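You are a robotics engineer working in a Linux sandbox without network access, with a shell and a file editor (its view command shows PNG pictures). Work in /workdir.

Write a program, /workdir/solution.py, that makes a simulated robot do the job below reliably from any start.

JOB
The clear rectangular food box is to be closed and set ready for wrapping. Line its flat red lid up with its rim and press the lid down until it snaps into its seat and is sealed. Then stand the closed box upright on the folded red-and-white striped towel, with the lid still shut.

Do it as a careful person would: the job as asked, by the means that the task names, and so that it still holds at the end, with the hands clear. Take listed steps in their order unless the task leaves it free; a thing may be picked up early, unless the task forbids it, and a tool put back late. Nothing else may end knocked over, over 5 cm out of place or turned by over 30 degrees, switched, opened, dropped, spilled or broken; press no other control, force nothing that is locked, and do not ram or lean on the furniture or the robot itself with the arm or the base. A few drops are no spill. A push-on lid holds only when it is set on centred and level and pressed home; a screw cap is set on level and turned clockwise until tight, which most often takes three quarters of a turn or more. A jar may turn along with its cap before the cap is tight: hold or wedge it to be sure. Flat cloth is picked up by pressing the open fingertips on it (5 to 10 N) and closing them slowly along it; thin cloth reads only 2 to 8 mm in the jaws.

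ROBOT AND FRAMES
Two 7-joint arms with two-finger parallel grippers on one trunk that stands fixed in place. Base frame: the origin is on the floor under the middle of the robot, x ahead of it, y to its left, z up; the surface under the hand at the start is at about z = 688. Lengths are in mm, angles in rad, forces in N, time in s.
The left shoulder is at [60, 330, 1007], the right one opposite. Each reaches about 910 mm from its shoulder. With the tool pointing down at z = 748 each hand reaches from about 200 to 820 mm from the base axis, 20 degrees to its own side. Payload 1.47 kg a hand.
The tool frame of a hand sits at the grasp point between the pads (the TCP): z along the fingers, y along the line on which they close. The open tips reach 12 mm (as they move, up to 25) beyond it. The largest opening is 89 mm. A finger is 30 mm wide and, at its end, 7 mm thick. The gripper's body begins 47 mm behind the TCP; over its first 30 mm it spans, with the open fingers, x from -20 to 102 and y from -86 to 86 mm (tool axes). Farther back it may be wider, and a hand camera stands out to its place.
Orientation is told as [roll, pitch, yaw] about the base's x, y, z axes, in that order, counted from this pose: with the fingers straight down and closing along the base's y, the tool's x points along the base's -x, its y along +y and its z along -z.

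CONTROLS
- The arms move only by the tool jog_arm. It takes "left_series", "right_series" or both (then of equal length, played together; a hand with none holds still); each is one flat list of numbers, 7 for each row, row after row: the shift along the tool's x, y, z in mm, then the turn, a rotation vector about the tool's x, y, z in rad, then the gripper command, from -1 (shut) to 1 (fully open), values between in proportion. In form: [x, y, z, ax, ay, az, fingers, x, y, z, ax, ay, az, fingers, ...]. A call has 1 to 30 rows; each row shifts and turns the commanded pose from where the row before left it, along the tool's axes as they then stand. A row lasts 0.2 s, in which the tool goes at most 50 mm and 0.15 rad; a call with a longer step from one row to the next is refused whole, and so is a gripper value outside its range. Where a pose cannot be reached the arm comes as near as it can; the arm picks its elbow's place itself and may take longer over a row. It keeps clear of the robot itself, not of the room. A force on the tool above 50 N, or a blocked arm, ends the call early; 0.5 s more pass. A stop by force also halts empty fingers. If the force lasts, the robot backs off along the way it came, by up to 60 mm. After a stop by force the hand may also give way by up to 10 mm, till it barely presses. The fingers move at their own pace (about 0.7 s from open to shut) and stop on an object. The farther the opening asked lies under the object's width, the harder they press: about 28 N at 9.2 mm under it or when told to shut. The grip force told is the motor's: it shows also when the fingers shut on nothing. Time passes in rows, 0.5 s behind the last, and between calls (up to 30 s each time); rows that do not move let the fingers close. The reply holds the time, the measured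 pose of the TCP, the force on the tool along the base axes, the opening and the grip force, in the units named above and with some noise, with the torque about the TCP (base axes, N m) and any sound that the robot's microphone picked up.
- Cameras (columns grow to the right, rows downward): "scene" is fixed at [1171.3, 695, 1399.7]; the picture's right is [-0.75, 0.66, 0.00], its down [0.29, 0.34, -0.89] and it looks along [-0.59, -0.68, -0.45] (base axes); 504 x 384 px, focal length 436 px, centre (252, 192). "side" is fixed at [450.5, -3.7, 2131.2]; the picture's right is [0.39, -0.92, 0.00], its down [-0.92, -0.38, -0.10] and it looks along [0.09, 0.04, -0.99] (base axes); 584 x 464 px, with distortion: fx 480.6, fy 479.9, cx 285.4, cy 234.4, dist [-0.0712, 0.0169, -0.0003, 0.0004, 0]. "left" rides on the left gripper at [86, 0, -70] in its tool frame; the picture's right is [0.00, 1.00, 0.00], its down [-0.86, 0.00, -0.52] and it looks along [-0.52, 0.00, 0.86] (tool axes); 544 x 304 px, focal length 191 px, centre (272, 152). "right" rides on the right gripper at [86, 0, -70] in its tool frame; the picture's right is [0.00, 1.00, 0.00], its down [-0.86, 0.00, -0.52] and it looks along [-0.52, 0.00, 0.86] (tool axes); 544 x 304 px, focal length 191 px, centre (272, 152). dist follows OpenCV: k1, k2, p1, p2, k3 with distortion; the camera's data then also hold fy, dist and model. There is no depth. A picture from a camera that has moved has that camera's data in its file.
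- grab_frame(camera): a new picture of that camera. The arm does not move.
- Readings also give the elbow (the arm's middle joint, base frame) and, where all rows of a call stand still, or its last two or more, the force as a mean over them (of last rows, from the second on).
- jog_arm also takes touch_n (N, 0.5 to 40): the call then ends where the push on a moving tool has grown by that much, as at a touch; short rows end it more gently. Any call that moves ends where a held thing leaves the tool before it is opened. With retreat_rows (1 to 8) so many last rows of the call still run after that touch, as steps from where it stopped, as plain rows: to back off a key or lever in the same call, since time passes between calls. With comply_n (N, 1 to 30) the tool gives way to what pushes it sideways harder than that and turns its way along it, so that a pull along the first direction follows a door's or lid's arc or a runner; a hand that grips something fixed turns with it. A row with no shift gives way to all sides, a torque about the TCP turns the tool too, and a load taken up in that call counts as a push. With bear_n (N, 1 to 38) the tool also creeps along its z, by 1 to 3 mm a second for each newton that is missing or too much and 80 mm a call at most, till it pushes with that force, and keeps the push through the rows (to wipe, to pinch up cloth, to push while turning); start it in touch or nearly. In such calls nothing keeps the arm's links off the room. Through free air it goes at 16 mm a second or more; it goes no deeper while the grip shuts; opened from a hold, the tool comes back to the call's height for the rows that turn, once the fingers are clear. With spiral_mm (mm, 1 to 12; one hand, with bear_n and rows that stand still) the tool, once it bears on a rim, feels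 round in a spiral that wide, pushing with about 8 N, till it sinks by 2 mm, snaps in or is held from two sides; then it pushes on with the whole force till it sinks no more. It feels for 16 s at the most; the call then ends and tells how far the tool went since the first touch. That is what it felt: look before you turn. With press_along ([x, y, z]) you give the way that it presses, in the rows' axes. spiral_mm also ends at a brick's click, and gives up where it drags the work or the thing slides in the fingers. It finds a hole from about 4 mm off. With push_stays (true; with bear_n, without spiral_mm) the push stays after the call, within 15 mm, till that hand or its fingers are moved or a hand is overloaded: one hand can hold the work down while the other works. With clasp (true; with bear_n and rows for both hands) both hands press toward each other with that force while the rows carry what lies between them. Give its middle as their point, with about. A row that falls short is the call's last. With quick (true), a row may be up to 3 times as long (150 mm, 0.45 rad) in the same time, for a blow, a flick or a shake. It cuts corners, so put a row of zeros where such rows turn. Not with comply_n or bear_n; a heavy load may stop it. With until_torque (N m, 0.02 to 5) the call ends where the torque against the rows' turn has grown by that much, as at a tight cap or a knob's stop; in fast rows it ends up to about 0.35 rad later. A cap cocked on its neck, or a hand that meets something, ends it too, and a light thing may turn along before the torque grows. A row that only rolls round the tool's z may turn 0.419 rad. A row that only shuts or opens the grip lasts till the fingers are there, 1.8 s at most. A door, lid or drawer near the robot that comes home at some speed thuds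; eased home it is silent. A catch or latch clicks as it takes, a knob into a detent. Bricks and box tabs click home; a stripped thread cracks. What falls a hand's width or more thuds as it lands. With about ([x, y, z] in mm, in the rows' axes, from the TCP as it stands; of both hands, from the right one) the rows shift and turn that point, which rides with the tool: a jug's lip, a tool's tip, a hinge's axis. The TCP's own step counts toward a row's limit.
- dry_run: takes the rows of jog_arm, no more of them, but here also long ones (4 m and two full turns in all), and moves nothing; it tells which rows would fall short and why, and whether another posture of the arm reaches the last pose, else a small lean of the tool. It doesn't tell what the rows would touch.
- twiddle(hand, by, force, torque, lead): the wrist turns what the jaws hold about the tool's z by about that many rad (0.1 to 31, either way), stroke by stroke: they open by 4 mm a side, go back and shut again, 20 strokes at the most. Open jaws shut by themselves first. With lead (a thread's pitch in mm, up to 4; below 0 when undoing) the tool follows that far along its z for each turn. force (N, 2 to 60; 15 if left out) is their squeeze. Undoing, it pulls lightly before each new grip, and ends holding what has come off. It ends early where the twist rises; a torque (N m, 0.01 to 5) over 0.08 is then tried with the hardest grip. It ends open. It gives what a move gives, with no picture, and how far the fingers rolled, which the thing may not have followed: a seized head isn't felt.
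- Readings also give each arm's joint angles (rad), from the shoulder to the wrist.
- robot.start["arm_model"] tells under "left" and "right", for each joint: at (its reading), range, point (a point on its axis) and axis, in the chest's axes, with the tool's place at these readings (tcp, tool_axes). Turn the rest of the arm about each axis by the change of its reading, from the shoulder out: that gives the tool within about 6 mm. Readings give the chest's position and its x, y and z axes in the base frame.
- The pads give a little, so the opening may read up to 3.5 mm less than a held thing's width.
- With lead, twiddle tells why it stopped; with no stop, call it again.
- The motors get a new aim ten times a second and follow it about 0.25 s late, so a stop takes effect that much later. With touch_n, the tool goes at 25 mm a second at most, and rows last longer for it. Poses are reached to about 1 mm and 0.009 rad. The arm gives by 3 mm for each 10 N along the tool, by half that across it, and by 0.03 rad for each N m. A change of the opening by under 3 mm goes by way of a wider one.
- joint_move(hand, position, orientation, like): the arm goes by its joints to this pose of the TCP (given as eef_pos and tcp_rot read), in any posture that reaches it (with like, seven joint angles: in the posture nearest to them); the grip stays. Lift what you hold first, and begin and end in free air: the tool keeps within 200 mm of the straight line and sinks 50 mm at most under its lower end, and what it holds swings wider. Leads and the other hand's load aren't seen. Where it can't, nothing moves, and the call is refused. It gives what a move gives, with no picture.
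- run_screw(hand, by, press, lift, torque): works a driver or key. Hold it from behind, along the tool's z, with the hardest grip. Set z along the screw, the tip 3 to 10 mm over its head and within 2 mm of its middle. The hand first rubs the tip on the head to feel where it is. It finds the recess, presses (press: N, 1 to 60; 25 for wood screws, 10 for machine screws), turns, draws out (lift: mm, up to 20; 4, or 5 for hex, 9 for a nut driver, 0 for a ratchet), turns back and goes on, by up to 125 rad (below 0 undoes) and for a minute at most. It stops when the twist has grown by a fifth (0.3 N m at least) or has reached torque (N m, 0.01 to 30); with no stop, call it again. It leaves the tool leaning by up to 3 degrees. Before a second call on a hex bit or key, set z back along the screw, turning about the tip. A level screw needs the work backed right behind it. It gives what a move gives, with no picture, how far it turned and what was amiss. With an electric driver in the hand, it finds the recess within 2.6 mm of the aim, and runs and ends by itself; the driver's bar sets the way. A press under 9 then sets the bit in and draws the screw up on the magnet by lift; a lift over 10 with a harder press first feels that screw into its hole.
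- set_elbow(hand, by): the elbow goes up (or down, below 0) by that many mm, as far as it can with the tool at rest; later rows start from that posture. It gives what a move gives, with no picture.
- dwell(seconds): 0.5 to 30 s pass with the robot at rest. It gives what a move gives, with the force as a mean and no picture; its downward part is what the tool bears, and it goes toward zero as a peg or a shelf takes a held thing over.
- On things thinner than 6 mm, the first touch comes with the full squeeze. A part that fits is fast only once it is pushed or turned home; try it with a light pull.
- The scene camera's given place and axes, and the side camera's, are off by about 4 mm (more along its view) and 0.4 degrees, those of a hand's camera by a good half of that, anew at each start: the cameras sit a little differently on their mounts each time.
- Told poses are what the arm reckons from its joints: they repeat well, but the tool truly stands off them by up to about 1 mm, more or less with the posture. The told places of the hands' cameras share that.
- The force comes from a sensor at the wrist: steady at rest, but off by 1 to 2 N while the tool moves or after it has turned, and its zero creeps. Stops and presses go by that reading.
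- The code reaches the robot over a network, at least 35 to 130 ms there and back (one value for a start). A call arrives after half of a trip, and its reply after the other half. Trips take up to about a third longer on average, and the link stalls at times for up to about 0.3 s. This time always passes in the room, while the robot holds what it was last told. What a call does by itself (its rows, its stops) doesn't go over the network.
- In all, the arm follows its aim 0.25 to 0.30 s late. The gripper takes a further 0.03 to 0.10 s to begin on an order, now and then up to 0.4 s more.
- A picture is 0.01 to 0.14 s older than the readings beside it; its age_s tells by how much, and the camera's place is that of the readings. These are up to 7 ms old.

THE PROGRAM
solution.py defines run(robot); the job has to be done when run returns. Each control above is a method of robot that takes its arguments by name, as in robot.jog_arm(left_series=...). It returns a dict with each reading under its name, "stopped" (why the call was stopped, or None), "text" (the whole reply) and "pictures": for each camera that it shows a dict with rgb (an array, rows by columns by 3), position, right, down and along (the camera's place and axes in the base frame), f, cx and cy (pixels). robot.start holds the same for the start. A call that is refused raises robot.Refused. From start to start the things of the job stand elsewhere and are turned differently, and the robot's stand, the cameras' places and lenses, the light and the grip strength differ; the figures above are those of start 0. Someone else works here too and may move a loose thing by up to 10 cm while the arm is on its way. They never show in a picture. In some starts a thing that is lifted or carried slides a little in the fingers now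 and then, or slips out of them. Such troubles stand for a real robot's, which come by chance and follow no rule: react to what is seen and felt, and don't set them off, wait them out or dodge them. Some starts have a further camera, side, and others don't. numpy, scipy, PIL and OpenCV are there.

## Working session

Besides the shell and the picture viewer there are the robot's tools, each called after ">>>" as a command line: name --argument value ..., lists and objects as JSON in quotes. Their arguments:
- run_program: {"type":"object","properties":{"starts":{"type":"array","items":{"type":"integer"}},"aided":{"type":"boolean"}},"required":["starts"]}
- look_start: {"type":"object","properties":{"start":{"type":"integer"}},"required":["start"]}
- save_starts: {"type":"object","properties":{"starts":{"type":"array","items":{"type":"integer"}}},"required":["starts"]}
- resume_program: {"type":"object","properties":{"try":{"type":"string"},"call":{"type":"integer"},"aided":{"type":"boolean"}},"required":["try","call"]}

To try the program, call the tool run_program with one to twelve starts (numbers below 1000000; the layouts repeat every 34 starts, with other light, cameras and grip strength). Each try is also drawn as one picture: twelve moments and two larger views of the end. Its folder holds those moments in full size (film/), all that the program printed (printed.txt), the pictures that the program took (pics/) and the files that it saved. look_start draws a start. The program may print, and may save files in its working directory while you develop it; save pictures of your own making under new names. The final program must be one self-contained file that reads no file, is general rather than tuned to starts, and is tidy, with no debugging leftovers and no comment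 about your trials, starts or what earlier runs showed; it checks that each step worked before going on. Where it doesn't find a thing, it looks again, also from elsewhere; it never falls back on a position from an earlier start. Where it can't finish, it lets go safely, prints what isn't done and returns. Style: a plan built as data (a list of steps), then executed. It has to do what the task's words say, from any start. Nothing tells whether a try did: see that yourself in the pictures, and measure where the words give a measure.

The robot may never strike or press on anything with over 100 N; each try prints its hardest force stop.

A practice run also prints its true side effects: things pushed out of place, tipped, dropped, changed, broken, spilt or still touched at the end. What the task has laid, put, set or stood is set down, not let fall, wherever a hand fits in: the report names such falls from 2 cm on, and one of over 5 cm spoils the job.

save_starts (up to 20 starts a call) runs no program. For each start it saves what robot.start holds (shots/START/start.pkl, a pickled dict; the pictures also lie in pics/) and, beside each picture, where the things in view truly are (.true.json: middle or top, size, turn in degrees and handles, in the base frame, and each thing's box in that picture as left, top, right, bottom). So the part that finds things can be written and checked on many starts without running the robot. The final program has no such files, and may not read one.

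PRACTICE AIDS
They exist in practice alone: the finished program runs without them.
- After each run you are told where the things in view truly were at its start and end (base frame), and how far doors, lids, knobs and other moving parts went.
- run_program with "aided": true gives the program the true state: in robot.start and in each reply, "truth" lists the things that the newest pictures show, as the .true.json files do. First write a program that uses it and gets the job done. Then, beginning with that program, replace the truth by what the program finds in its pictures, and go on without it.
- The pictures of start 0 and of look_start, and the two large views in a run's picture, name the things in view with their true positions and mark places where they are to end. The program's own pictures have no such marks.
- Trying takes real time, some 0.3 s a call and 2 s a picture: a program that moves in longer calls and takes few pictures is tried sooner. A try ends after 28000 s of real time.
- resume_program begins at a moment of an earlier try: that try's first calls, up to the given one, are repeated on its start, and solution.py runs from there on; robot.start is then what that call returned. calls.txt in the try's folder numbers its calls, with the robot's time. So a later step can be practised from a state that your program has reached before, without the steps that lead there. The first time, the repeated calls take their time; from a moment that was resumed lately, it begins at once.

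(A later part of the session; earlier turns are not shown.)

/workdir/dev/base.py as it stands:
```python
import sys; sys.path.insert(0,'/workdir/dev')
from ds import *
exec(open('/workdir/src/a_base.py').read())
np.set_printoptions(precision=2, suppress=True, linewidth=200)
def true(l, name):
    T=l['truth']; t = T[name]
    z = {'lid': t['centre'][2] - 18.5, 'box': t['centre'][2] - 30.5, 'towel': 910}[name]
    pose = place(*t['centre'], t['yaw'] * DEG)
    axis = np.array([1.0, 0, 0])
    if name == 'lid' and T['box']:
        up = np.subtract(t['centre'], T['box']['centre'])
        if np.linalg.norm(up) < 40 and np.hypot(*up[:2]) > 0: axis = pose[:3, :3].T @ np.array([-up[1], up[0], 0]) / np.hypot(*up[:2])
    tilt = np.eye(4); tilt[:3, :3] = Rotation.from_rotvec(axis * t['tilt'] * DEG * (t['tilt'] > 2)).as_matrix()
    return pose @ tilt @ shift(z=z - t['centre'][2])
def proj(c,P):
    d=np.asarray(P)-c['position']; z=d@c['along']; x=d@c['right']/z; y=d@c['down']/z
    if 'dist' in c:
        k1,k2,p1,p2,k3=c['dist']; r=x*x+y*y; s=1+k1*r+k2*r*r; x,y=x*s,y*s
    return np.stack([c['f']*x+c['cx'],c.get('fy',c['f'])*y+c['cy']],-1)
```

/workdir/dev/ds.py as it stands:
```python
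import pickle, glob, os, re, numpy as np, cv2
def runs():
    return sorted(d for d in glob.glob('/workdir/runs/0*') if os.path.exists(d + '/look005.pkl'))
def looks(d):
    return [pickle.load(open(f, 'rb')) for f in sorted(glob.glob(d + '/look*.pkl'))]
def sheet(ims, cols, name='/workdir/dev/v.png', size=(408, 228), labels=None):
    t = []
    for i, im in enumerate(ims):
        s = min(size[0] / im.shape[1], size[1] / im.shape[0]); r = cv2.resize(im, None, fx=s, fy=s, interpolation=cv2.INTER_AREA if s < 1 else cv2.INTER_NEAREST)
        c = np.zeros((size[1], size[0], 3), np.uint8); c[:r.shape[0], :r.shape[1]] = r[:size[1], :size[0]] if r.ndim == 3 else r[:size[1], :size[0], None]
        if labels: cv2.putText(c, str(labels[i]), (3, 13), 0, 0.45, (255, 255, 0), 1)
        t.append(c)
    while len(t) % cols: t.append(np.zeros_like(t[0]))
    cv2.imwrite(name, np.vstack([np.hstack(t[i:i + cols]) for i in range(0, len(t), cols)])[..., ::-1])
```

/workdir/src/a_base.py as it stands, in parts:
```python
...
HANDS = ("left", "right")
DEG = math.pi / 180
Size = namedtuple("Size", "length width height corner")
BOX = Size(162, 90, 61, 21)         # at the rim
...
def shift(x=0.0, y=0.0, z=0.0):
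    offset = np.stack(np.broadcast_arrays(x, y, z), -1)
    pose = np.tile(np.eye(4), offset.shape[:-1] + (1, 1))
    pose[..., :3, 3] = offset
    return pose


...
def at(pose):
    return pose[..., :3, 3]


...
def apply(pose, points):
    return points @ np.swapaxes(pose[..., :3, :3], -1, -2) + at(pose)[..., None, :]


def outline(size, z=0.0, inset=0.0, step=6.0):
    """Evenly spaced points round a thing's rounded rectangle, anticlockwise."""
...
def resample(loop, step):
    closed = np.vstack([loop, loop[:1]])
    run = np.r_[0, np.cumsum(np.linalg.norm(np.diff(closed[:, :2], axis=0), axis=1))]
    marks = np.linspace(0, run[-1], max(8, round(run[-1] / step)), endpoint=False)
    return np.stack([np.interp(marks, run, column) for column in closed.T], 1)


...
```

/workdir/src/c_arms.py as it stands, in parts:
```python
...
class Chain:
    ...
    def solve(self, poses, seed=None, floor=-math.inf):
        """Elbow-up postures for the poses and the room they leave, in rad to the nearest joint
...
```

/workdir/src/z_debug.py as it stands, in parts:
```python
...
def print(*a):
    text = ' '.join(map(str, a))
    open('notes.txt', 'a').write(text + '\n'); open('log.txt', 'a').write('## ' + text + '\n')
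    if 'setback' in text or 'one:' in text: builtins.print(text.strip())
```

View /workdir/dev/v.png

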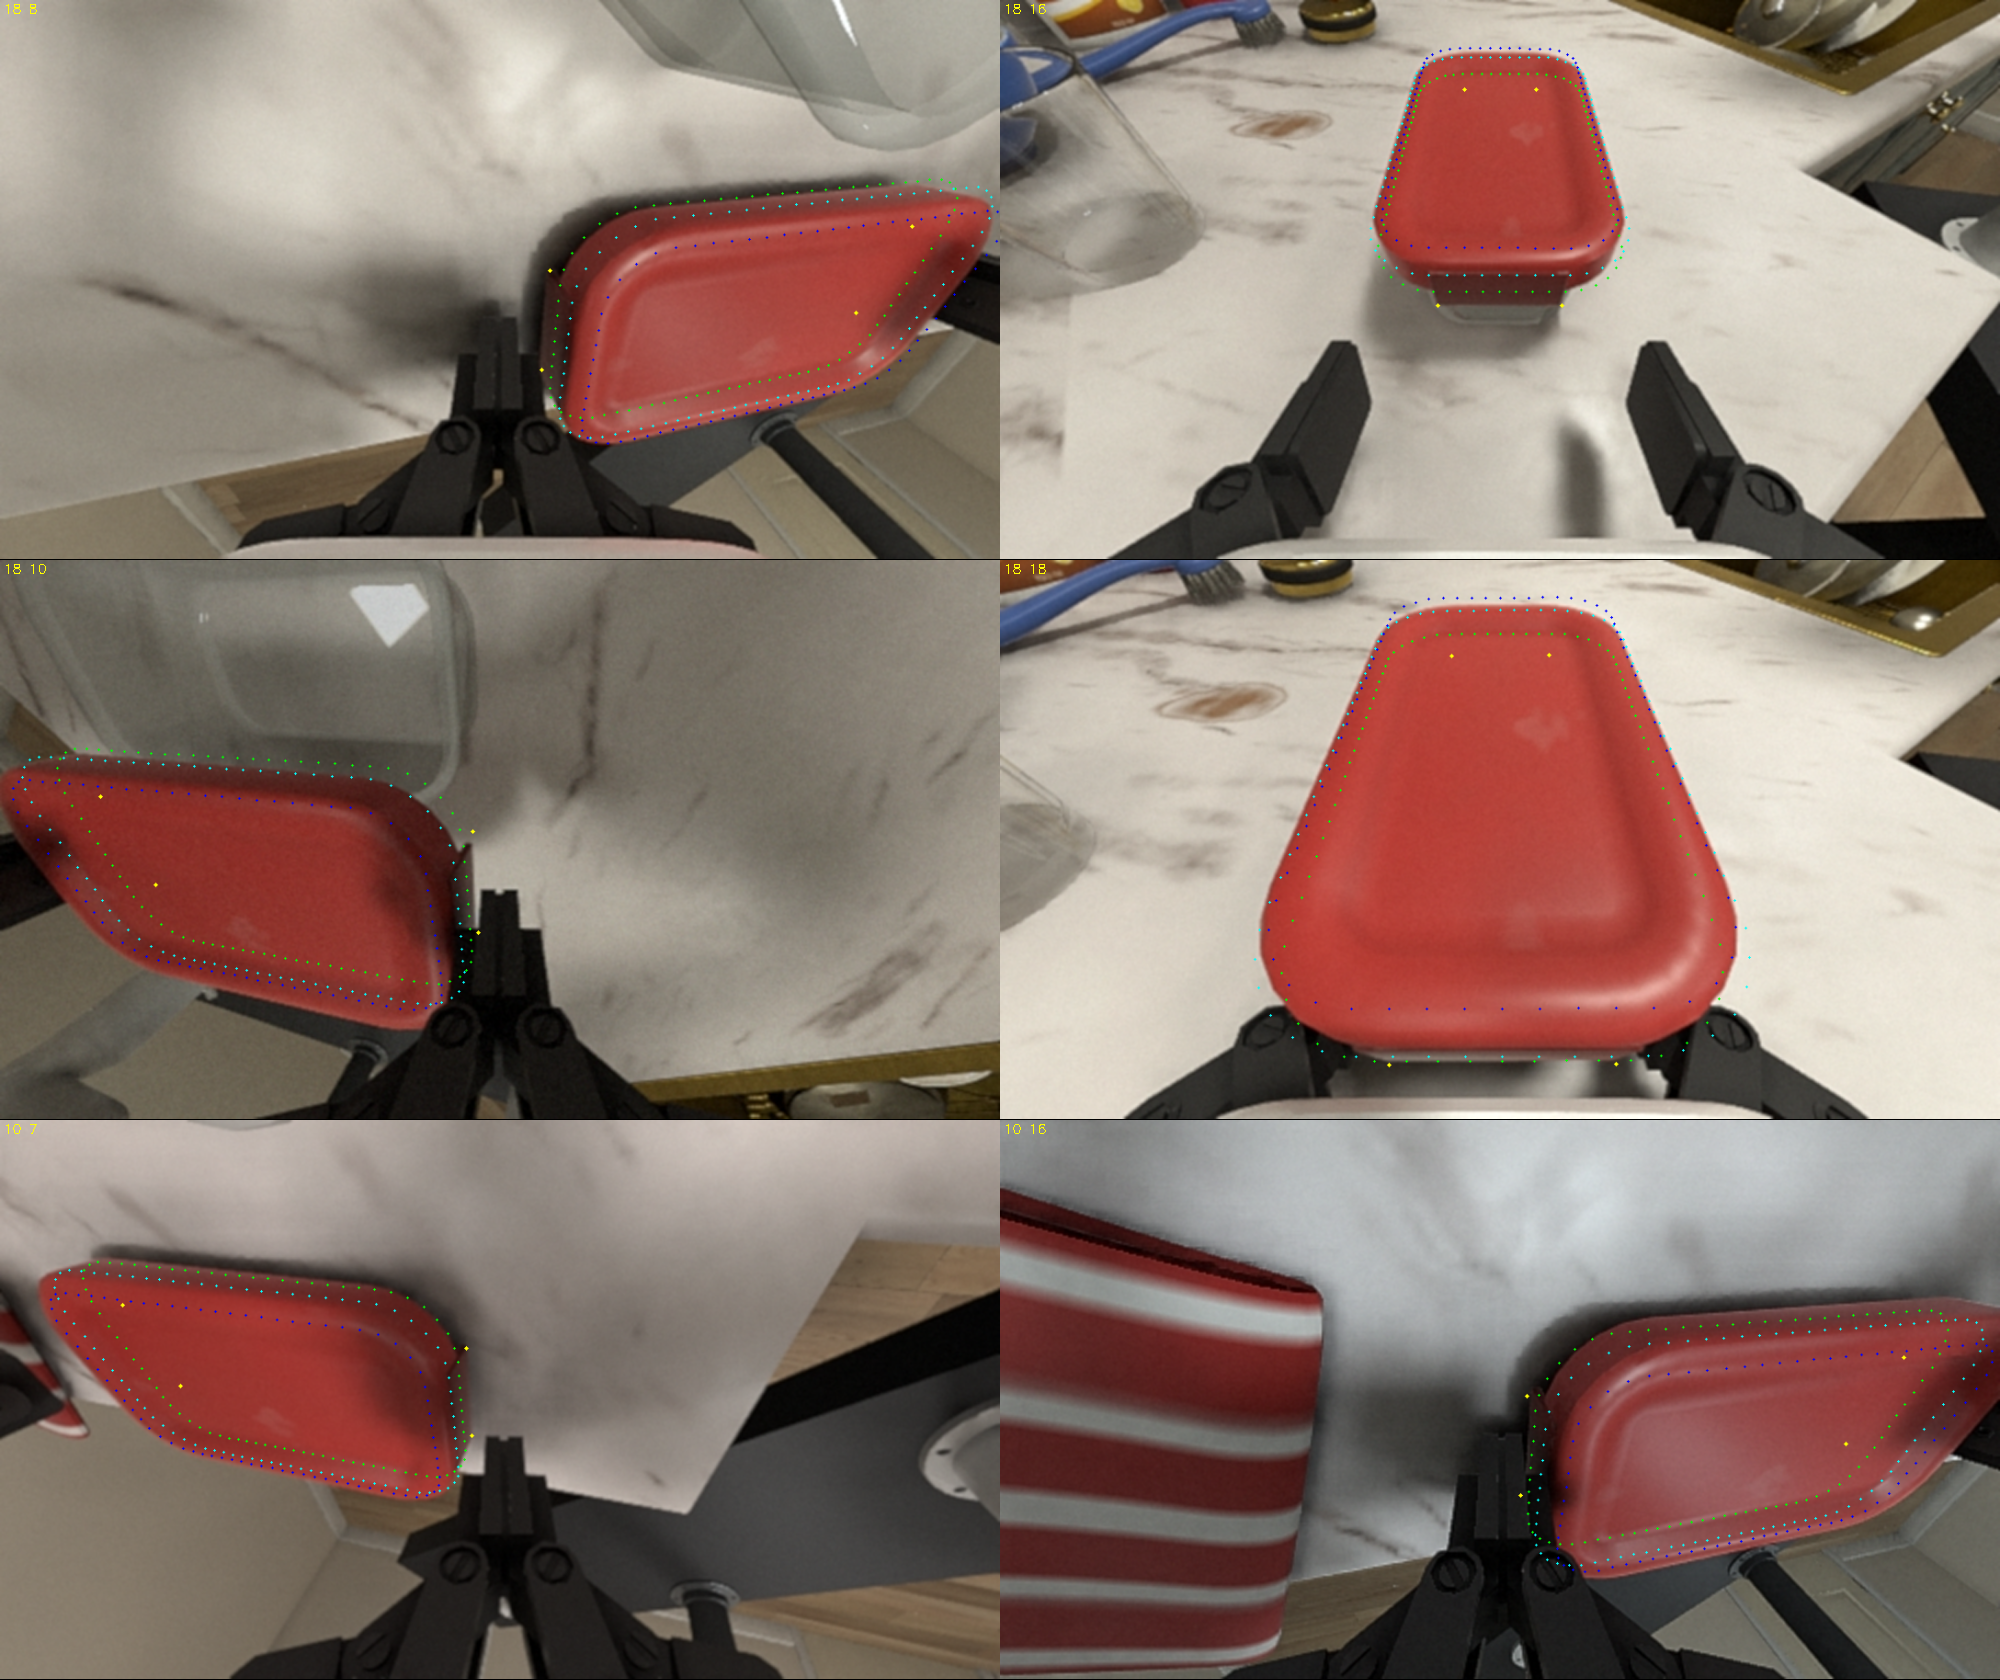

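```bash
cd /workdir && cat > dev/s4.py <<'E'
exec(open('/workdir/dev/base.py').read())
R=runs(); ims=[];lab=[]
for k,i,c in ((18,8,'left'),(18,16,'left'),(18,10,'right'),(10,16,'left'),(9,1,'left'),(12,1,'scene'),(7,1,'side'),(18,27,'left'),(21,11,'left'),(22,8,'right'),(23,28,'scene'),(24,12,'scene')):
    l=looks(R[k])[i-1]; p=l['pics'][c]
    r,g,b=cv2.GaussianBlur(p['rgb'].astype(np.float32),(0,0),0.6).transpose(2,0,1)
    red=(r-g-np.abs(g-b))/(r+25)
    im=cv2.applyColorMap(np.uint8(np.clip(red/0.7,0,1)*255),cv2.COLORMAP_JET)[...,::-1]
    ims+=[p['rgb'],im];lab+=['%d %d'%(k,i),'']
sheet(ims,4,labels=lab,size=(490,274))
E
python dev/s4.py
```

```text
(no output)
```

View /workdir/dev/v.png

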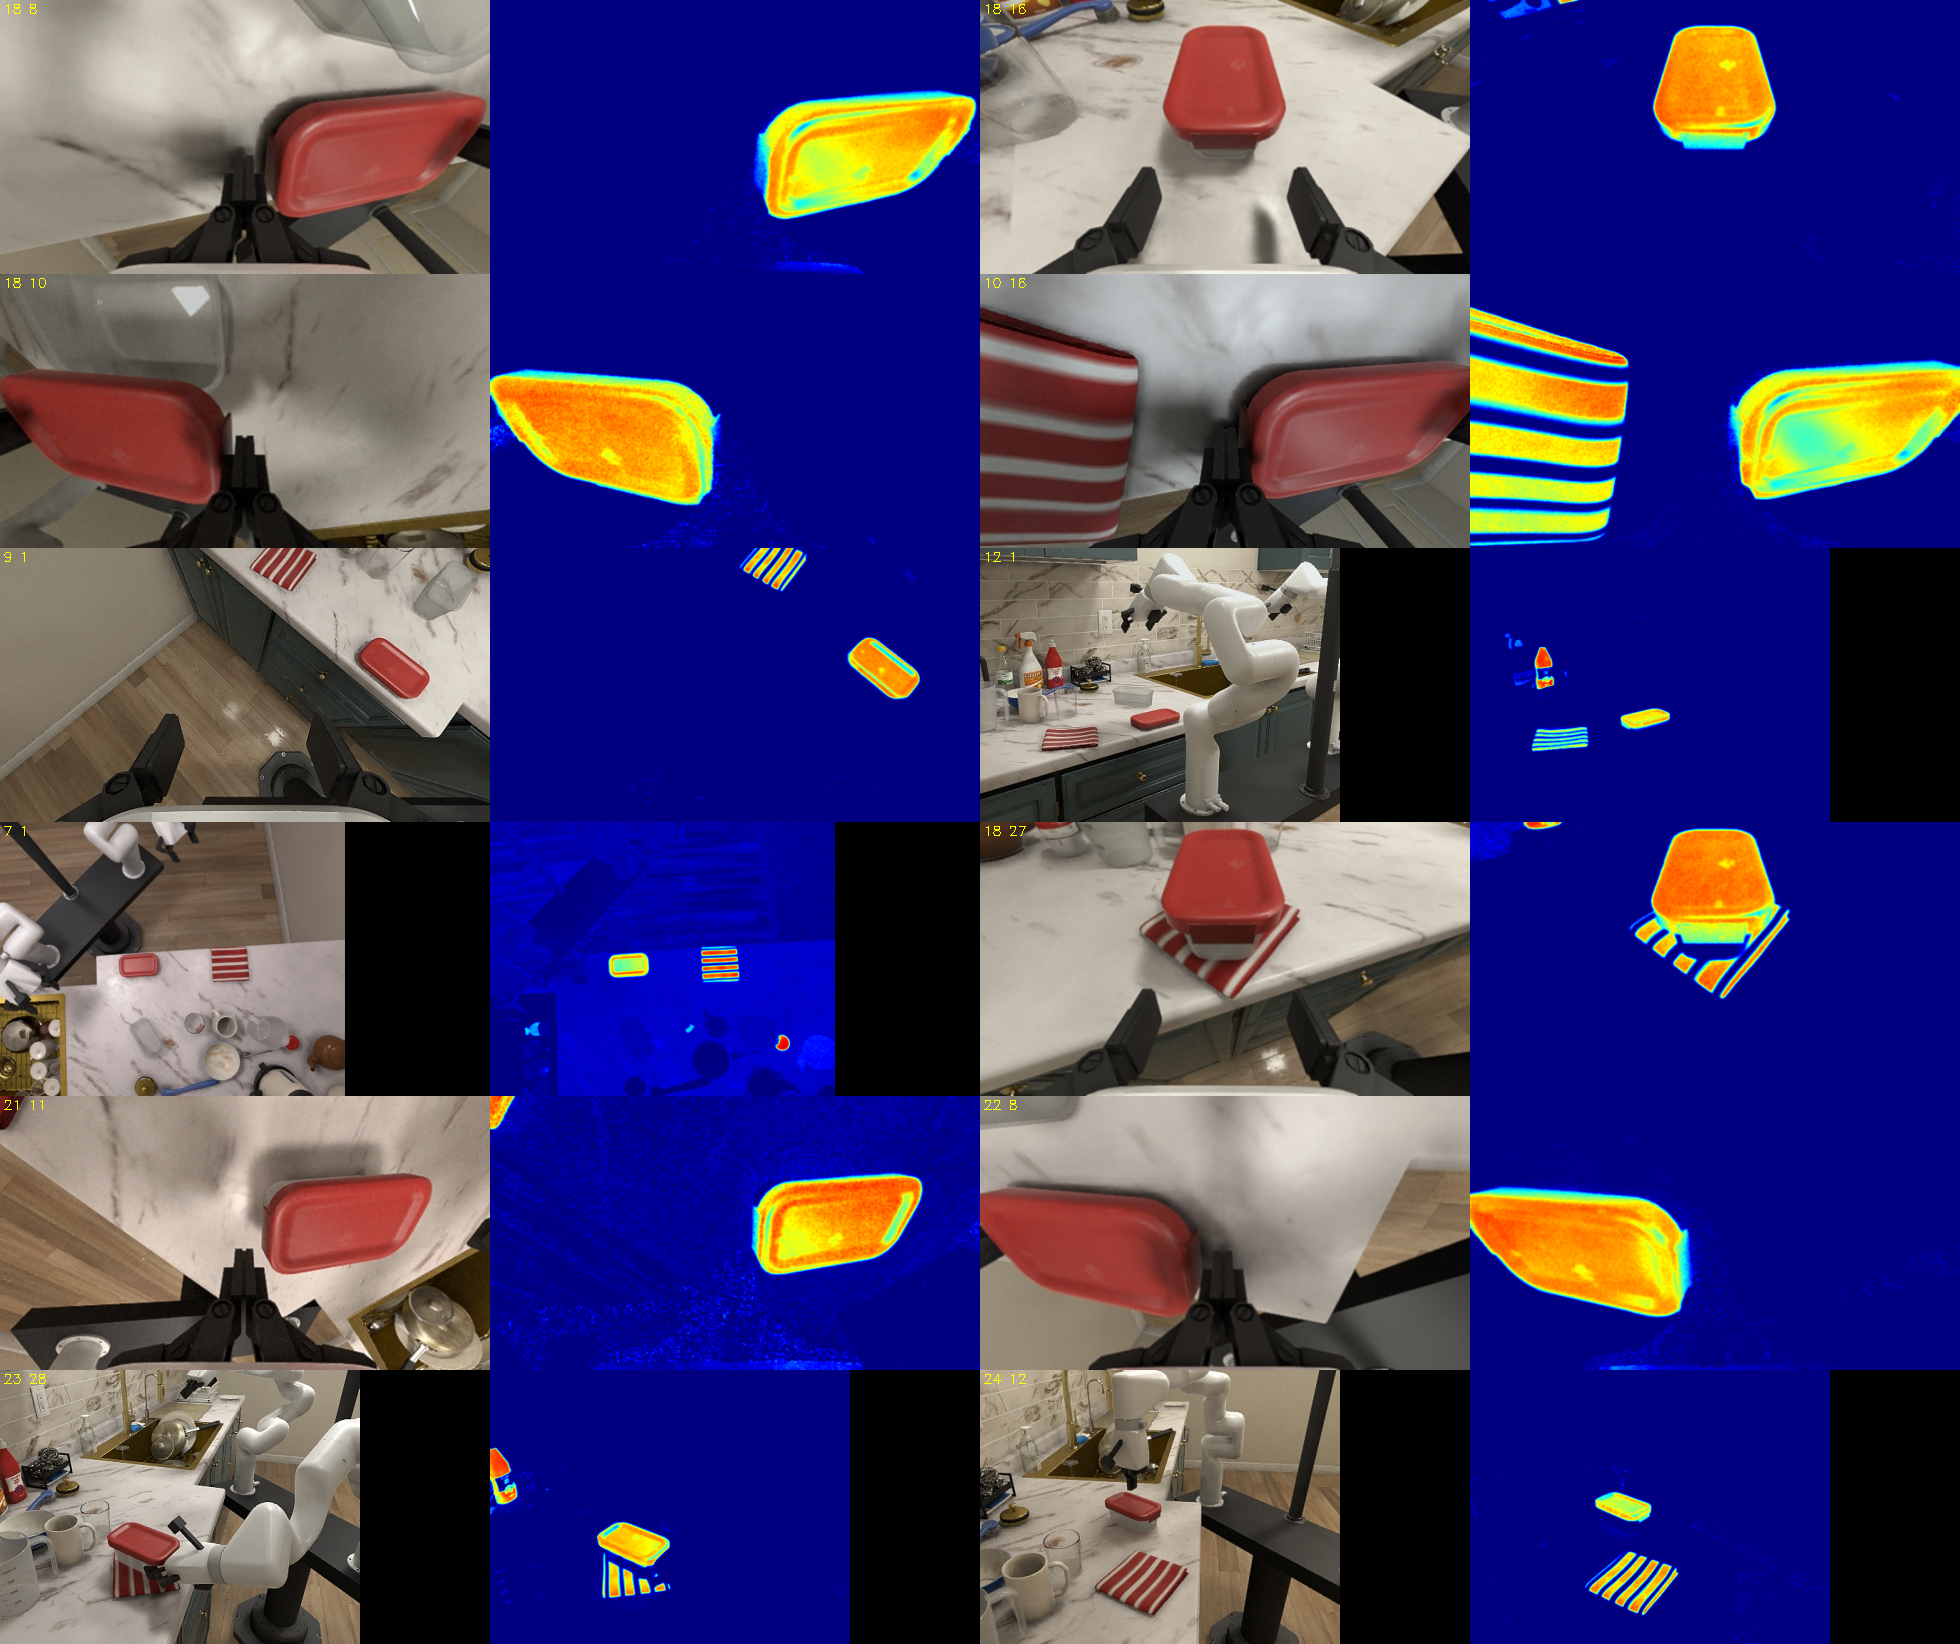

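```bash
cd /workdir && cat > dev/s5.py <<'E'
exec(open('/workdir/dev/base.py').read())
for i in range(20):
    s=pickle.load(open(f'/workdir/shots/{i}/start.pkl','rb'))
    print(i,[(c,p['rgb'].shape[:2],round(p['f']),p.get('model'),p.get('dist'),np.round(p['position']).tolist() if c not in HANDS else '') for c,p in s['pictures'].items() if c!='right'])
print(s['pictures']['side'].keys(), s['pictures']['left'].keys())
E
python dev/s5.py
```

```text
0 [('scene', (384, 504), 436, None, None, [1171.0, 695.0, 1400.0]), ('left', (304, 544), 191, None, None, ''), ('side', (464, 584), 481, 'radial', array([-0.07,  0.02, -0.  ,  0.  ,  0.  ]), [450.0, -4.0, 2131.0])]
1 [('scene', (384, 504), 506, None, None, [1114.0, 638.0, 1214.0]), ('left', (304, 544), 191, None, None, ''), ('side', (464, 584), 471, 'radial', array([-0.07,  0.02, -0.  ,  0.  ,  0.  ]), [884.0, -107.0, 1882.0])]
2 [('scene', (384, 504), 403, None, None, [766.0, 777.0, 1431.0]), ('left', (304, 544), 191, None, None, ''), ('side', (464, 584), 519, 'radial', array([-0.07,  0.02, -0.  ,  0.  ,  0.  ]), [822.0, -27.0, 1955.0])]
3 [('scene', (384, 504), 467, None, None, [110.0, 1088.0, 1266.0]), ('left', (304, 544), 191, None, None, ''), ('side', (464, 584), 431, 'radial', array([-0.07,  0.02, -0.  ,  0.  ,  0.  ]), [701.0, 67.0, 2038.0])]
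4 [('scene', (384, 504), 528, None, None, [-658.0, 1017.0, 1363.0]), ('left', (304, 544), 191, None, None, ''), ('side', (464, 584), 587, 'radial', array([-0.07,  0.02, -0.  ,  0.  ,  0.  ]), [380.0, -82.0, 2065.0])]
5 [('scene', (384, 504), 491, None, None, [1361.0, 60.0, 1416.0]), ('left', (304, 544), 191, None, None, ''), ('side', (464, 584), 432, 'radial', array([-0.07,  0.02, -0.  ,  0.  ,  0.  ]), [827.0, -30.0, 1974.0])]
6 [('scene', (384, 504), 528, None, None, [1303.0, 530.0, 1252.0]), ('left', (304, 544), 191, None, None, ''), ('side', (464, 584), 360, 'radial', array([-0.07,  0.02, -0.  ,  0.  ,  0.  ]), [655.0, -135.0, 1970.0])]
7 [('scene', (384, 504), 421, None, None, [988.0, 710.0, 1426.0]), ('left', (304, 544), 191, None, None, ''), ('side', (464, 584), 473, 'radial', array([-0.07,  0.02, -0.  ,  0.  ,  0.  ]), [944.0, 90.0, 1913.0])]
8 [('scene', (384, 504), 484, None, None, [117.0, -658.0, 1324.0]), ('left', (304, 544), 191, None, None, ''), ('side', (464, 584), 576, 'radial', array([-0.07,  0.02, -0.  ,  0.  ,  0.  ]), [817.0, -65.0, 1915.0])]
9 [('scene', (384, 504), 440, None, None, [1039.0, 563.0, 1391.0]), ('left', (304, 544), 191, None, None, ''), ('side', (464, 584), 587, 'radial', array([-0.07,  0.02, -0.  ,  0.  ,  0.  ]), [441.0, -300.0, 2049.0])]
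10 [('scene', (384, 504), 464, None, None, [854.0, 817.0, 1267.0]), ('left', (304, 544), 191, None, None, ''), ('side', (464, 584), 412, 'radial', array([-0.07,  0.02, -0.  ,  0.  ,  0.  ]), [680.0, -86.0, 1973.0])]
11 [('scene', (384, 504), 528, None, None, [843.0, 1044.0, 1509.0]), ('left', (304, 544), 191, None, None, ''), ('side', (464, 584), 587, 'radial', array([-0.07,  0.02, -0.  ,  0.  ,  0.  ]), [488.0, -209.0, 2033.0])]
12 [('scene', (384, 504), 405, None, None, [1171.0, 694.0, 1381.0]), ('left', (304, 544), 191, None, None, ''), ('side', (464, 584), 319, 'radial', array([-0.07,  0.02, -0.  ,  0.  ,  0.  ]), [797.0, 251.0, 2038.0])]
13 [('scene', (384, 504), 496, None, None, [1110.0, 528.0, 1286.0]), ('left', (304, 544), 191, None, None, ''), ('side', (464, 584), 587, 'radial', array([-0.07,  0.02, -0.  ,  0.  ,  0.  ]), [331.0, -310.0, 2042.0])]
14 [('scene', (384, 504), 526, None, None, [1433.0, 298.0, 1430.0]), ('left', (304, 544), 191, None, None, ''), ('side', (464, 584), 459, 'radial', array([-0.07,  0.02, -0.  ,  0.  ,  0.  ]), [668.0, -68.0, 2107.0])]
15 [('scene', (384, 504), 500, None, None, [1259.0, 562.0, 1277.0]), ('left', (304, 544), 191, None, None, ''), ('side', (464, 584), 545, 'radial', array([-0.07,  0.02, -0.  ,  0.  ,  0.  ]), [865.0, 8.0, 1901.0])]
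16 [('scene', (384, 504), 470, None, None, [1460.0, 189.0, 1404.0]), ('left', (304, 544), 191, None, None, ''), ('side', (464, 584), 513, 'radial', array([-0.07,  0.02, -0.  ,  0.  ,  0.  ]), [543.0, -297.0, 2109.0])]
17 [('scene', (384, 504), 502, None, None, [1374.0, 400.0, 1272.0]), ('left', (304, 544), 191, None, None, ''), ('side', (464, 584), 587, 'radial', array([-0.07,  0.02, -0.  ,  0.  ,  0.  ]), [462.0, -463.0, 2061.0])]
18 [('scene', (384, 504), 464, None, None, [1336.0, 522.0, 1454.0]), ('left', (304, 544), 191, None, None, ''), ('side', (464, 584), 431, 'radial', array([-0.07,  0.02, -0.  ,  0.  ,  0.  ]), [1027.0, 148.0, 1920.0])]
19 [('scene', (384, 504), 514, None, None, [1281.0, 446.0, 1263.0]), ('left', (304, 544), 191, None, None, ''), ('side', (464, 584), 418, 'radial', array([-0.07,  0.02, -0.  ,  0.  ,  0.  ]), [840.0, -2.0, 2008.0])]
dict_keys(['position', 'right', 'down', 'along', 'f', 'cx', 'cy', 'fy', 'dist', 'model', 'age_s', 'rgb']) dict_keys(['position', 'right', 'down', 'along', 'f', 'cx', 'cy', 'age_s', 'rgb'])
```

```bash
cd /workdir && cat > dev/eye1.py <<'E'
class View:
    def __init__(self, camera, picture):
        self.name = camera
        self.eye = np.array(picture["position"], float)
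        self.axes = np.array([picture[name] for name in ("right", "down", "along")], float)
        self.focal = np.array([picture["f"], picture.get("fy", picture["f"])])
        self.centre = np.array([picture["cx"], picture["cy"]]) - PIX
        self.dist = picture.get("dist", np.zeros(5))
        self.error = 2.0 if camera in HANDS else 4.0
        self.rgb = picture["rgb"]
        rgb = cv2.GaussianBlur(picture["rgb"].astype(np.float32), (0, 0), 0.6)
        level = rgb.min(2)
        pale = (level > np.percentile(level, 70)) & (rgb.max(2) < 250)
        white = np.median(rgb[pale], 0) if pale.any() else np.ones(3)
        r, g, b = np.moveaxis(rgb * (white.mean() / white), 2, 0)
        self.red = (((r - g - np.abs(g - b)) / (r + 25) - 0.06) / 0.24).clip(0, 1).astype(np.float32)

    def project(self, points):
        x, y, depth = np.moveaxis((points - self.eye) @ self.axes.T, -1, 0)
        x, y = (np.where(depth > 20, value / depth.clip(20), 9) for value in (x, y))
        k1, k2, p1, p2, k3 = self.dist
        rr = (x * x + y * y).clip(None, 4)
        scale = 1 + rr * (k1 + rr * (k2 + rr * k3))
        return self.centre + self.focal * np.stack([x * scale + 2 * p1 * x * y + p2 * (rr + 2 * x * x),
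                                                    y * scale + 2 * p2 * x * y + p1 * (rr + 2 * y * y)], -1)

    def sample(self, channel, points):
        return cv2.remap(channel, self.project(points).astype(np.float32), None, cv2.INTER_LINEAR, borderValue=math.nan)

    def silhouette(self, shape, pose):
        points = apply(pose, shape)
        ahead = (points - self.eye) @ self.axes[2] > 20
        if ahead.sum() < 20: return None
        flat = self.project(points[ahead])
        loop = np.c_[flat, points[ahead]][cv2.convexHull(flat.astype(np.float32), returnPoints=False)[:, 0]]
        length = cv2.arcLength(loop[:, :2].astype(np.float32), True)
        points = resample(loop, length / 100)[:, 2:]
        normals = np.cross(np.roll(points, -1, 0) - np.roll(points, 1, 0), points - self.eye)
        return points, normals / np.linalg.norm(normals, axis=1, keepdims=True)
PIX = 0.5

def lid_edges(view, pose, reach):
    sil = view.silhouette(LID_SHAPE, pose)
    if sil is None: return None
    points, normals = sil
    local = apply(np.linalg.inv(pose), points)
    pixel = np.linalg.norm(points - view.eye, axis=1) / view.focal[0]
    step = np.maximum(reach / 12, 0.6 * pixel)
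    k = np.arange(-15, 16)
    prof = view.sample(view.red, points[:, None] + (step[:, None] * k)[..., None] * normals[:, None])
    fall = sum(prof[:, 3 - i:28 - i] - prof[:, 3 + i:28 + i] for i in (1, 2, 3)) / 3
    fall = np.nan_to_num(fall)
    score = fall * (1 - 0.4 * (k[3:-3] / 12) ** 2)
    j = score.argmax(1); i = np.arange(len(j))
    found = fall[i, j] > 0.45
    # sub-sample: area under the profile
    win = np.nan_to_num(prof[i[:, None], j[:, None] + np.arange(7)])
    hi, lo = win[:, :2].max(1), win[:, -2:].min(1)
    off = (j - 12 - 3.5 + ((win - lo[:, None]) / (hi - lo).clip(0.1)[:, None]).clip(0, 1).sum(1)) * step - BIAS * pixel
    keep = found & ~((np.abs(local[:, 1]) < 27) & (local[:, 2] < 23))
    return local[keep], normals[keep], ((points + off[:, None] * normals) * normals).sum(1)[keep], np.hypot(0.5, 0.5 * pixel[keep])
BIAS = 0.5

def fit(views, edges, start, spread, reaches):
    pose, offsets = start.copy(), np.zeros((len(views), 3))
    slack = np.repeat([v.error * math.hypot(1, np.linalg.norm(at(start) - v.eye) / 570) for v in views], 3)
    stiff = 1 / np.r_[spread, slack] ** 2
    for reach in reaches:
        marks = [edges(v, shift(*o) @ pose, reach) for v, o in zip(views, offsets)]
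        owner = np.concatenate([np.full(len(m[0]), i) for i, m in enumerate(marks) if m])
        local, normals, levels, noise = (np.concatenate(c) for c in zip(*[m for m in marks if m]))
        for scale in (reach / 2, reach / 4, reach / 6):
            arms = local @ pose[:3, :3].T
            miss = levels - (normals * (arms + at(pose) + offsets[owner])).sum(1)
            weights = 1 / (1 + (miss / np.hypot(scale, noise)) ** 2) ** 2 / np.hypot(scale, noise) ** 2 / 4
            J = np.c_[normals, np.cross(arms, normals), (np.eye(len(views))[owner][..., None] * normals[:, None]).reshape(len(miss), -1)]
            state = np.r_[at(pose) - at(start), Rotation.from_matrix(pose[:3, :3] @ start[:3, :3].T).as_rotvec(), offsets.ravel()]
            d = np.linalg.solve((J.T * weights) @ J + np.diag(stiff), (J.T * weights) @ miss - stiff * state)
            pose[:3, 3] += d[:3]; pose[:3, :3] = Rotation.from_rotvec(d[3:6]).as_matrix() @ pose[:3, :3]; offsets += d[6:].reshape(-1, 3)
    good = np.abs(miss) < 2 * noise + 0.5
    return pose, np.bincount(owner[good], minlength=len(views)) / 100, dict(local=local, miss=miss, owner=owner, noise=noise, offsets=offsets, normals=normals)

def lid_shape(L=167, W=96, C=24, z0=10, z1=21, zt=27, it=6):
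    s = Size(L, W, 27, C)
    return np.vstack([outline(s, z0, 0, 4)] + [outline(s, z1 + (zt - z1) * math.sin(a), it * (1 - math.cos(a)), 4) for a in (0, 0.5, 1.0, 1.5)])
LID_SHAPE = lid_shape()
E
cat > dev/t1.py <<'E'
exec(open('/workdir/dev/base.py').read()); exec(open('/workdir/dev/eye1.py').read())
import time
D=[]
for d in runs():
    for i,l in enumerate(looks(d)):
        if l['what']=='lid' and l['holding']!='lid' and l['truth']['lid']['tilt']<2 and (l['holding'] is None or i%4==0):
            D.append((os.path.basename(d),i+1,[View(c,p) for c,p in l['pics'].items() if c in HANDS],true(l,'lid'),l['holding']))
print(len(D))
D=D[::2]
SP=np.array([100,100,50,0.3,0.3,0.5])
def ev(**k):
    global LID_SHAPE,BIAS,PIX
    BIAS=k.pop('bias',0.5)
    LID_SHAPE=lid_shape(**k); E=[];M=[];Q=[]
    for n,i,V,T,h in D:
        pose,q,info=fit(V,lid_edges,T,SP,(10,4))
        e=np.linalg.inv(T)@pose; E.append(np.r_[at(pose@shift(z=18.5))-at(T@shift(z=18.5)),Rotation.from_matrix(e[:3,:3]).as_rotvec()/DEG]); M.append(np.mean(np.minimum(np.abs(info['miss']/info['noise']),2)**2)); Q.append(q.max())
    E=np.array(E); return np.mean(M),E
from scipy.optimize import minimize
names='L W C z0 z1 zt it bias'.split(); x0=np.array([167,96,24,10,21,27,6,0.5])
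def cost(x):
    m,E=ev(**dict(zip(names,x))); return m+0.02*np.mean(np.minimum(E[:,:3]**2,36).sum(1))+0.1*np.mean(np.minimum(E[:,3:]**2,9).sum(1)),m,E
t=time.time(); c,m,E=cost(x0); print(c,m,E.mean(0),E.std(0),time.time()-t)
x=x0.copy()
for rnd,sc in enumerate((1.5,1,0.5)):
    for j in range(8):
        for sg in (1,-1):
            imp=False
            while True:
                y=x.copy(); y[j]+=sg*sc*(0.3 if j==7 else 1); c2,m2,E2=cost(y)
                if c2<c: x,c,m,E=y,c2,m2,E2; imp=True
                else: break
            if imp: break
    print(x,c,m,E.mean(0),E.std(0),flush=True)
E
python dev/t1.py
```

```text
295
1.3136092449716017 0.8488892461801014 [ 0.15 -0.25  0.9  -0.64  0.43 -0.02] [1.37 1.92 2.43 0.89 0.95 0.47] 0.7459273338317871
[164.   96.   27.    7.   22.5  27.    6.    0.5] 0.885857449829756 0.3596554160723909 [-0.08  0.38  1.62  0.51  0.08 -0.06] [1.32 1.92 2.63 1.53 0.44 0.34]
[166.   96.   28.    8.   23.5  26.   10.    0.5] 0.6623076171581622 0.332819854973468 [ 0.02  0.15  1.33 -0.06  0.03 -0.07] [1.31 1.83 2.5  0.78 0.38 0.35]
[167.    96.    29.     7.5   23.5   26.     9.5    0.35] 0.5983872109278339 0.2919261447746053 [ 0.01  0.16  1.55 -0.17  0.06 -0.07] [1.3  1.82 2.45 0.58 0.39 0.35]
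```

```bash
cd /workdir && sed -i 's/x0=np.array(\[167,96,24,10,21,27,6,0.5\])/x0=np.array([167,96,29,9,25,27.5,9.5,0.35])/; s/enumerate((1.5,1,0.5))/enumerate((1,1,0.5,0.5))/' dev/t1.py && cat >> dev/t1.py <<'E'
by={}
for (n,i,V,T,h),e in zip(D,E): by.setdefault(n,[]).append(e)
for n,e in by.items(): print(n,np.mean(e,0),np.std(e,0))
E
python dev/t1.py
```

```text
295
0.5721119239461251 0.2946828181506299 [ 0.01  0.16  0.05 -0.17  0.06 -0.07] [1.3  1.82 2.45 0.59 0.4  0.35] 0.7377231121063232
[168.    96.    30.     9.    25.    27.5   10.5    0.35] 0.5672526978366068 0.2930353159327275 [ 0.01  0.15 -0.06 -0.33  0.08 -0.06] [1.3  1.8  2.42 0.52 0.4  0.35]
[168.    96.    30.     9.    25.    27.5   10.5    0.35] 0.5672526978366068 0.2930353159327275 [ 0.01  0.15 -0.06 -0.33  0.08 -0.06] [1.3  1.8  2.42 0.52 0.4  0.35]
[168.   96.   29.5   8.5  25.   27.    9.    0.2] 0.5499853494085657 0.2783595243209759 [ 0.01  0.11  0.25 -0.31  0.09 -0.07] [1.31 1.78 2.44 0.51 0.45 0.35]
[168.   96.   29.5   8.   25.   27.   10.    0.2] 0.5485268092720677 0.2789725478017799 [-0.02  0.11  0.29 -0.25  0.09 -0.07] [1.32 1.76 2.44 0.51 0.46 0.34]
021_start3 [ 0.01 -1.62  0.47 -0.98 -0.29  0.07] [0.1  0.13 0.37 0.51 0.17 0.02]
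022_start0 [-0.11  2.07 -0.73 -0.24 -0.11  0.09] [0.65 1.79 0.88 0.33 0.33 0.16]
022_start3 [-0.72 -0.62  0.65 -0.51  0.18 -0.34] [0.96 1.22 0.57 0.34 0.22 0.21]
023_start0 [ 0.14  1.46 -1.03 -0.3  -0.11 -0.32] [0.57 2.2  1.27 0.37 0.42 0.27]
023_start18 [-1.46  1.26  1.59 -0.47  0.01  0.1 ] [0.95 1.36 0.46 0.46 0.27 0.2 ]
023_start3 [ 1.14 -2.21  0.72 -0.27 -0.12 -0.22] [0.89 0.39 0.84 0.54 0.17 0.24]
024_start1 [-1.26  1.24  1.84 -0.13  0.04  0.15] [1.24 0.51 1.27 0.27 0.44 0.19]
024_start10 [ 0.72  2.12  0.86 -0.13 -0.07  0.1 ] [0.42 2.13 1.21 0.44 0.15 0.2 ]
024_start11 [-1.33 -0.01 -1.06 -0.32  0.39 -0.37] [0.86 0.58 2.12 0.46 0.36 0.26]
024_start12 [-0.76  2.05 -0.92 -0.04  0.44  0.1 ] [0.38 0.93 0.31 0.28 0.13 0.26]
024_start13 [ 2.78 -3.62  4.45 -0.73 -0.32  0.03] [0.11 0.07 0.22 0.18 0.21 0.08]
024_start2 [-0.14  0.33 -0.19 -0.22 -0.04  0.25] [0.57 0.69 0.45 0.52 0.23 0.37]
024_start4 [-0.88  0.79  0.76 -0.36 -0.15 -0.03] [0.96 0.62 1.1  0.56 0.22 0.3 ]
024_start5 [ 0.11 -1.27  1.95  0.28 -0.23 -0.07] [1.13 0.87 2.49 0.41 0.4  0.47]
024_start6 [ 0.07  0.23 -3.03 -0.03  0.16 -0.28] [2.06 1.45 1.12 0.42 0.2  0.13]
024_start8 [ 0.12 -0.69 -2.17 -0.42  0.52  0.19] [1.2  1.89 1.82 0.55 0.5  0.42]
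028_start11 [-0.8  -0.83 -1.34 -0.13  0.08  0.  ] [1.63 0.87 1.73 0.55 0.16 0.23]
028_start13 [ 0.81 -0.19  5.69 -0.44  0.05 -0.18] [2.03 2.86 2.85 0.25 0.56 0.33]
028_start14 [-0.29 -0.16  0.04 -0.17  0.22 -0.3 ] [0.48 0.96 2.95 0.58 0.35 0.19]
028_start15 [ 0.62 -0.04  0.87 -0.38  0.13  0.04] [1.2  1.12 0.82 0.36 0.62 0.36]
028_start16 [ 0.69 -0.17  1.08 -0.2   0.2  -0.09] [0.42 1.35 2.06 0.38 0.47 0.13]
028_start17 [ 0.68 -0.19 -0.11 -0.1   0.   -0.47] [0.66 0.72 2.32 0.36 0.6  0.34]
028_start19 [ 0.59  1.47 -0.08 -0.12  0.11  0.05] [0.57 0.56 0.72 0.46 0.13 0.19]
028_start7 [ 0.03  0.3  -1.92 -0.47  0.42 -0.  ] [0.86 0.83 2.36 0.93 0.82 0.48]
028_start9 [ 0.25 -0.31 -0.6  -0.32  0.37  0.05] [0.65 0.83 1.65 0.34 0.5  0.22]
```

```bash
cd /workdir && cat > dev/s6.py <<'E'
exec(open('/workdir/dev/base.py').read())
R=runs(); ims=[];lab=[]
for k,i,c in ((18,2,'right'),(17,2,'right'),(18,1,'left'),(17,1,'left')):
    l=looks(R[k])[i-1]; p=l['pics'][c]; S=3
    im=cv2.resize(np.uint8(255*(p['rgb']/255)**0.6),None,fx=S,fy=S,interpolation=cv2.INTER_CUBIC)
    T,w=l['hands'][c]; print(w)
    pts=np.array([[x,sy*(w/2+t),z] for x in (-15,15) for sy in (-1,1) for t in (0,7) for z in (12,-20)])
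    for u,q in zip(proj(p,apply(T,pts)),pts): cv2.circle(im,tuple(np.int32(u*S)),2,(255,255,0) if q[2]>0 else (0,255,0),-1)
    ims.append(im[150*S:,110*S:434*S]);lab.append('%d %d'%(k,i))
sheet(ims,2,labels=lab,size=(972,462))
E
python dev/s6.py
```

```text
88.9
88.8
88.9
88.8
```

View /workdir/dev/v.png

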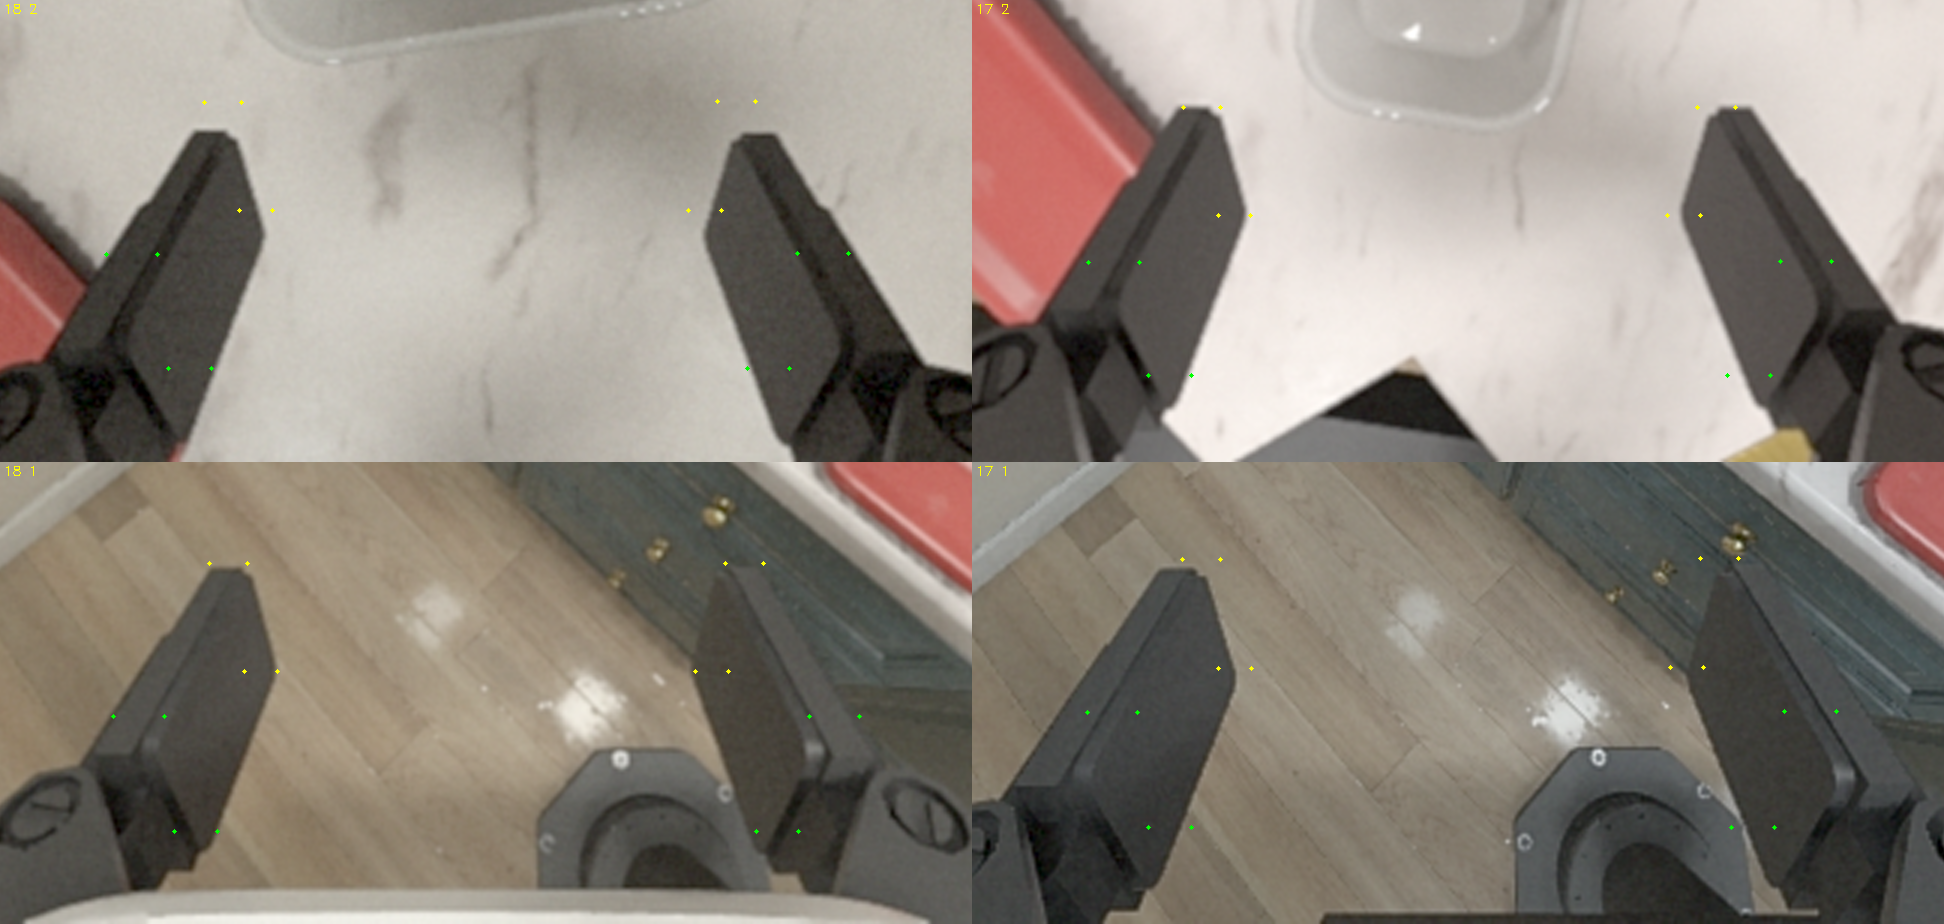

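```bash
cd /workdir && cat > dev/s7.py <<'E'
exec(open('/workdir/dev/base.py').read())
R=runs(); ims=[];lab=[]
def unroll(p,T):
    ins=np.arange(-14,22,0.5)
    base=outline(BOX,61,0,1.0); nxt=np.roll(base,-1,0)-np.roll(base,1,0); n=np.c_[-nxt[:,1],nxt[:,0],0*nxt[:,0]]; n/=np.linalg.norm(n,axis=1,keepdims=True)
    P=apply(T,(base[None]+ins[:,None,None]*n[None]).reshape(-1,3)).reshape(len(ins),-1,3)
    rgb=cv2.GaussianBlur(p['rgb'].astype(np.float32),(0,0),0.6)
    U=cv2.remap(rgb,proj(p,P).astype(np.float32)-0.5,None,cv2.INTER_LINEAR)
    U=cv2.blur(U,(9,1))
    L=np.log(U+8)
    def show(a,s): return np.uint8(np.clip(128+(a-np.median(a))*128/s,0,255))[...,None].repeat(3,2)
    return np.vstack([np.uint8(U),show(L[...,1]-L[...,0],0.05),show(L[...,2]-L[...,0],0.06),show(L.mean(2),0.25)])
for k,i in ((18,2),(18,3),(18,4),(18,9),(21,2),(21,3),(21,4),(21,9),(23,2),(23,3),(23,4),(23,9),(7,2),(7,3),(7,4),(7,5),(12,2),(12,3),(12,4),(12,5)):
    l=looks(R[k])[i-1]
    if l['what']!='box': continue
    c=[c for c in l['pics'] if c in HANDS][0]
    ims.append(unroll(l['pics'][c],true(l,'box')));lab.append('%d %d'%(k,i))
sheet(ims,4,labels=lab,size=(470,292))
E
python dev/s7.py
```

```text
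(no output)
```

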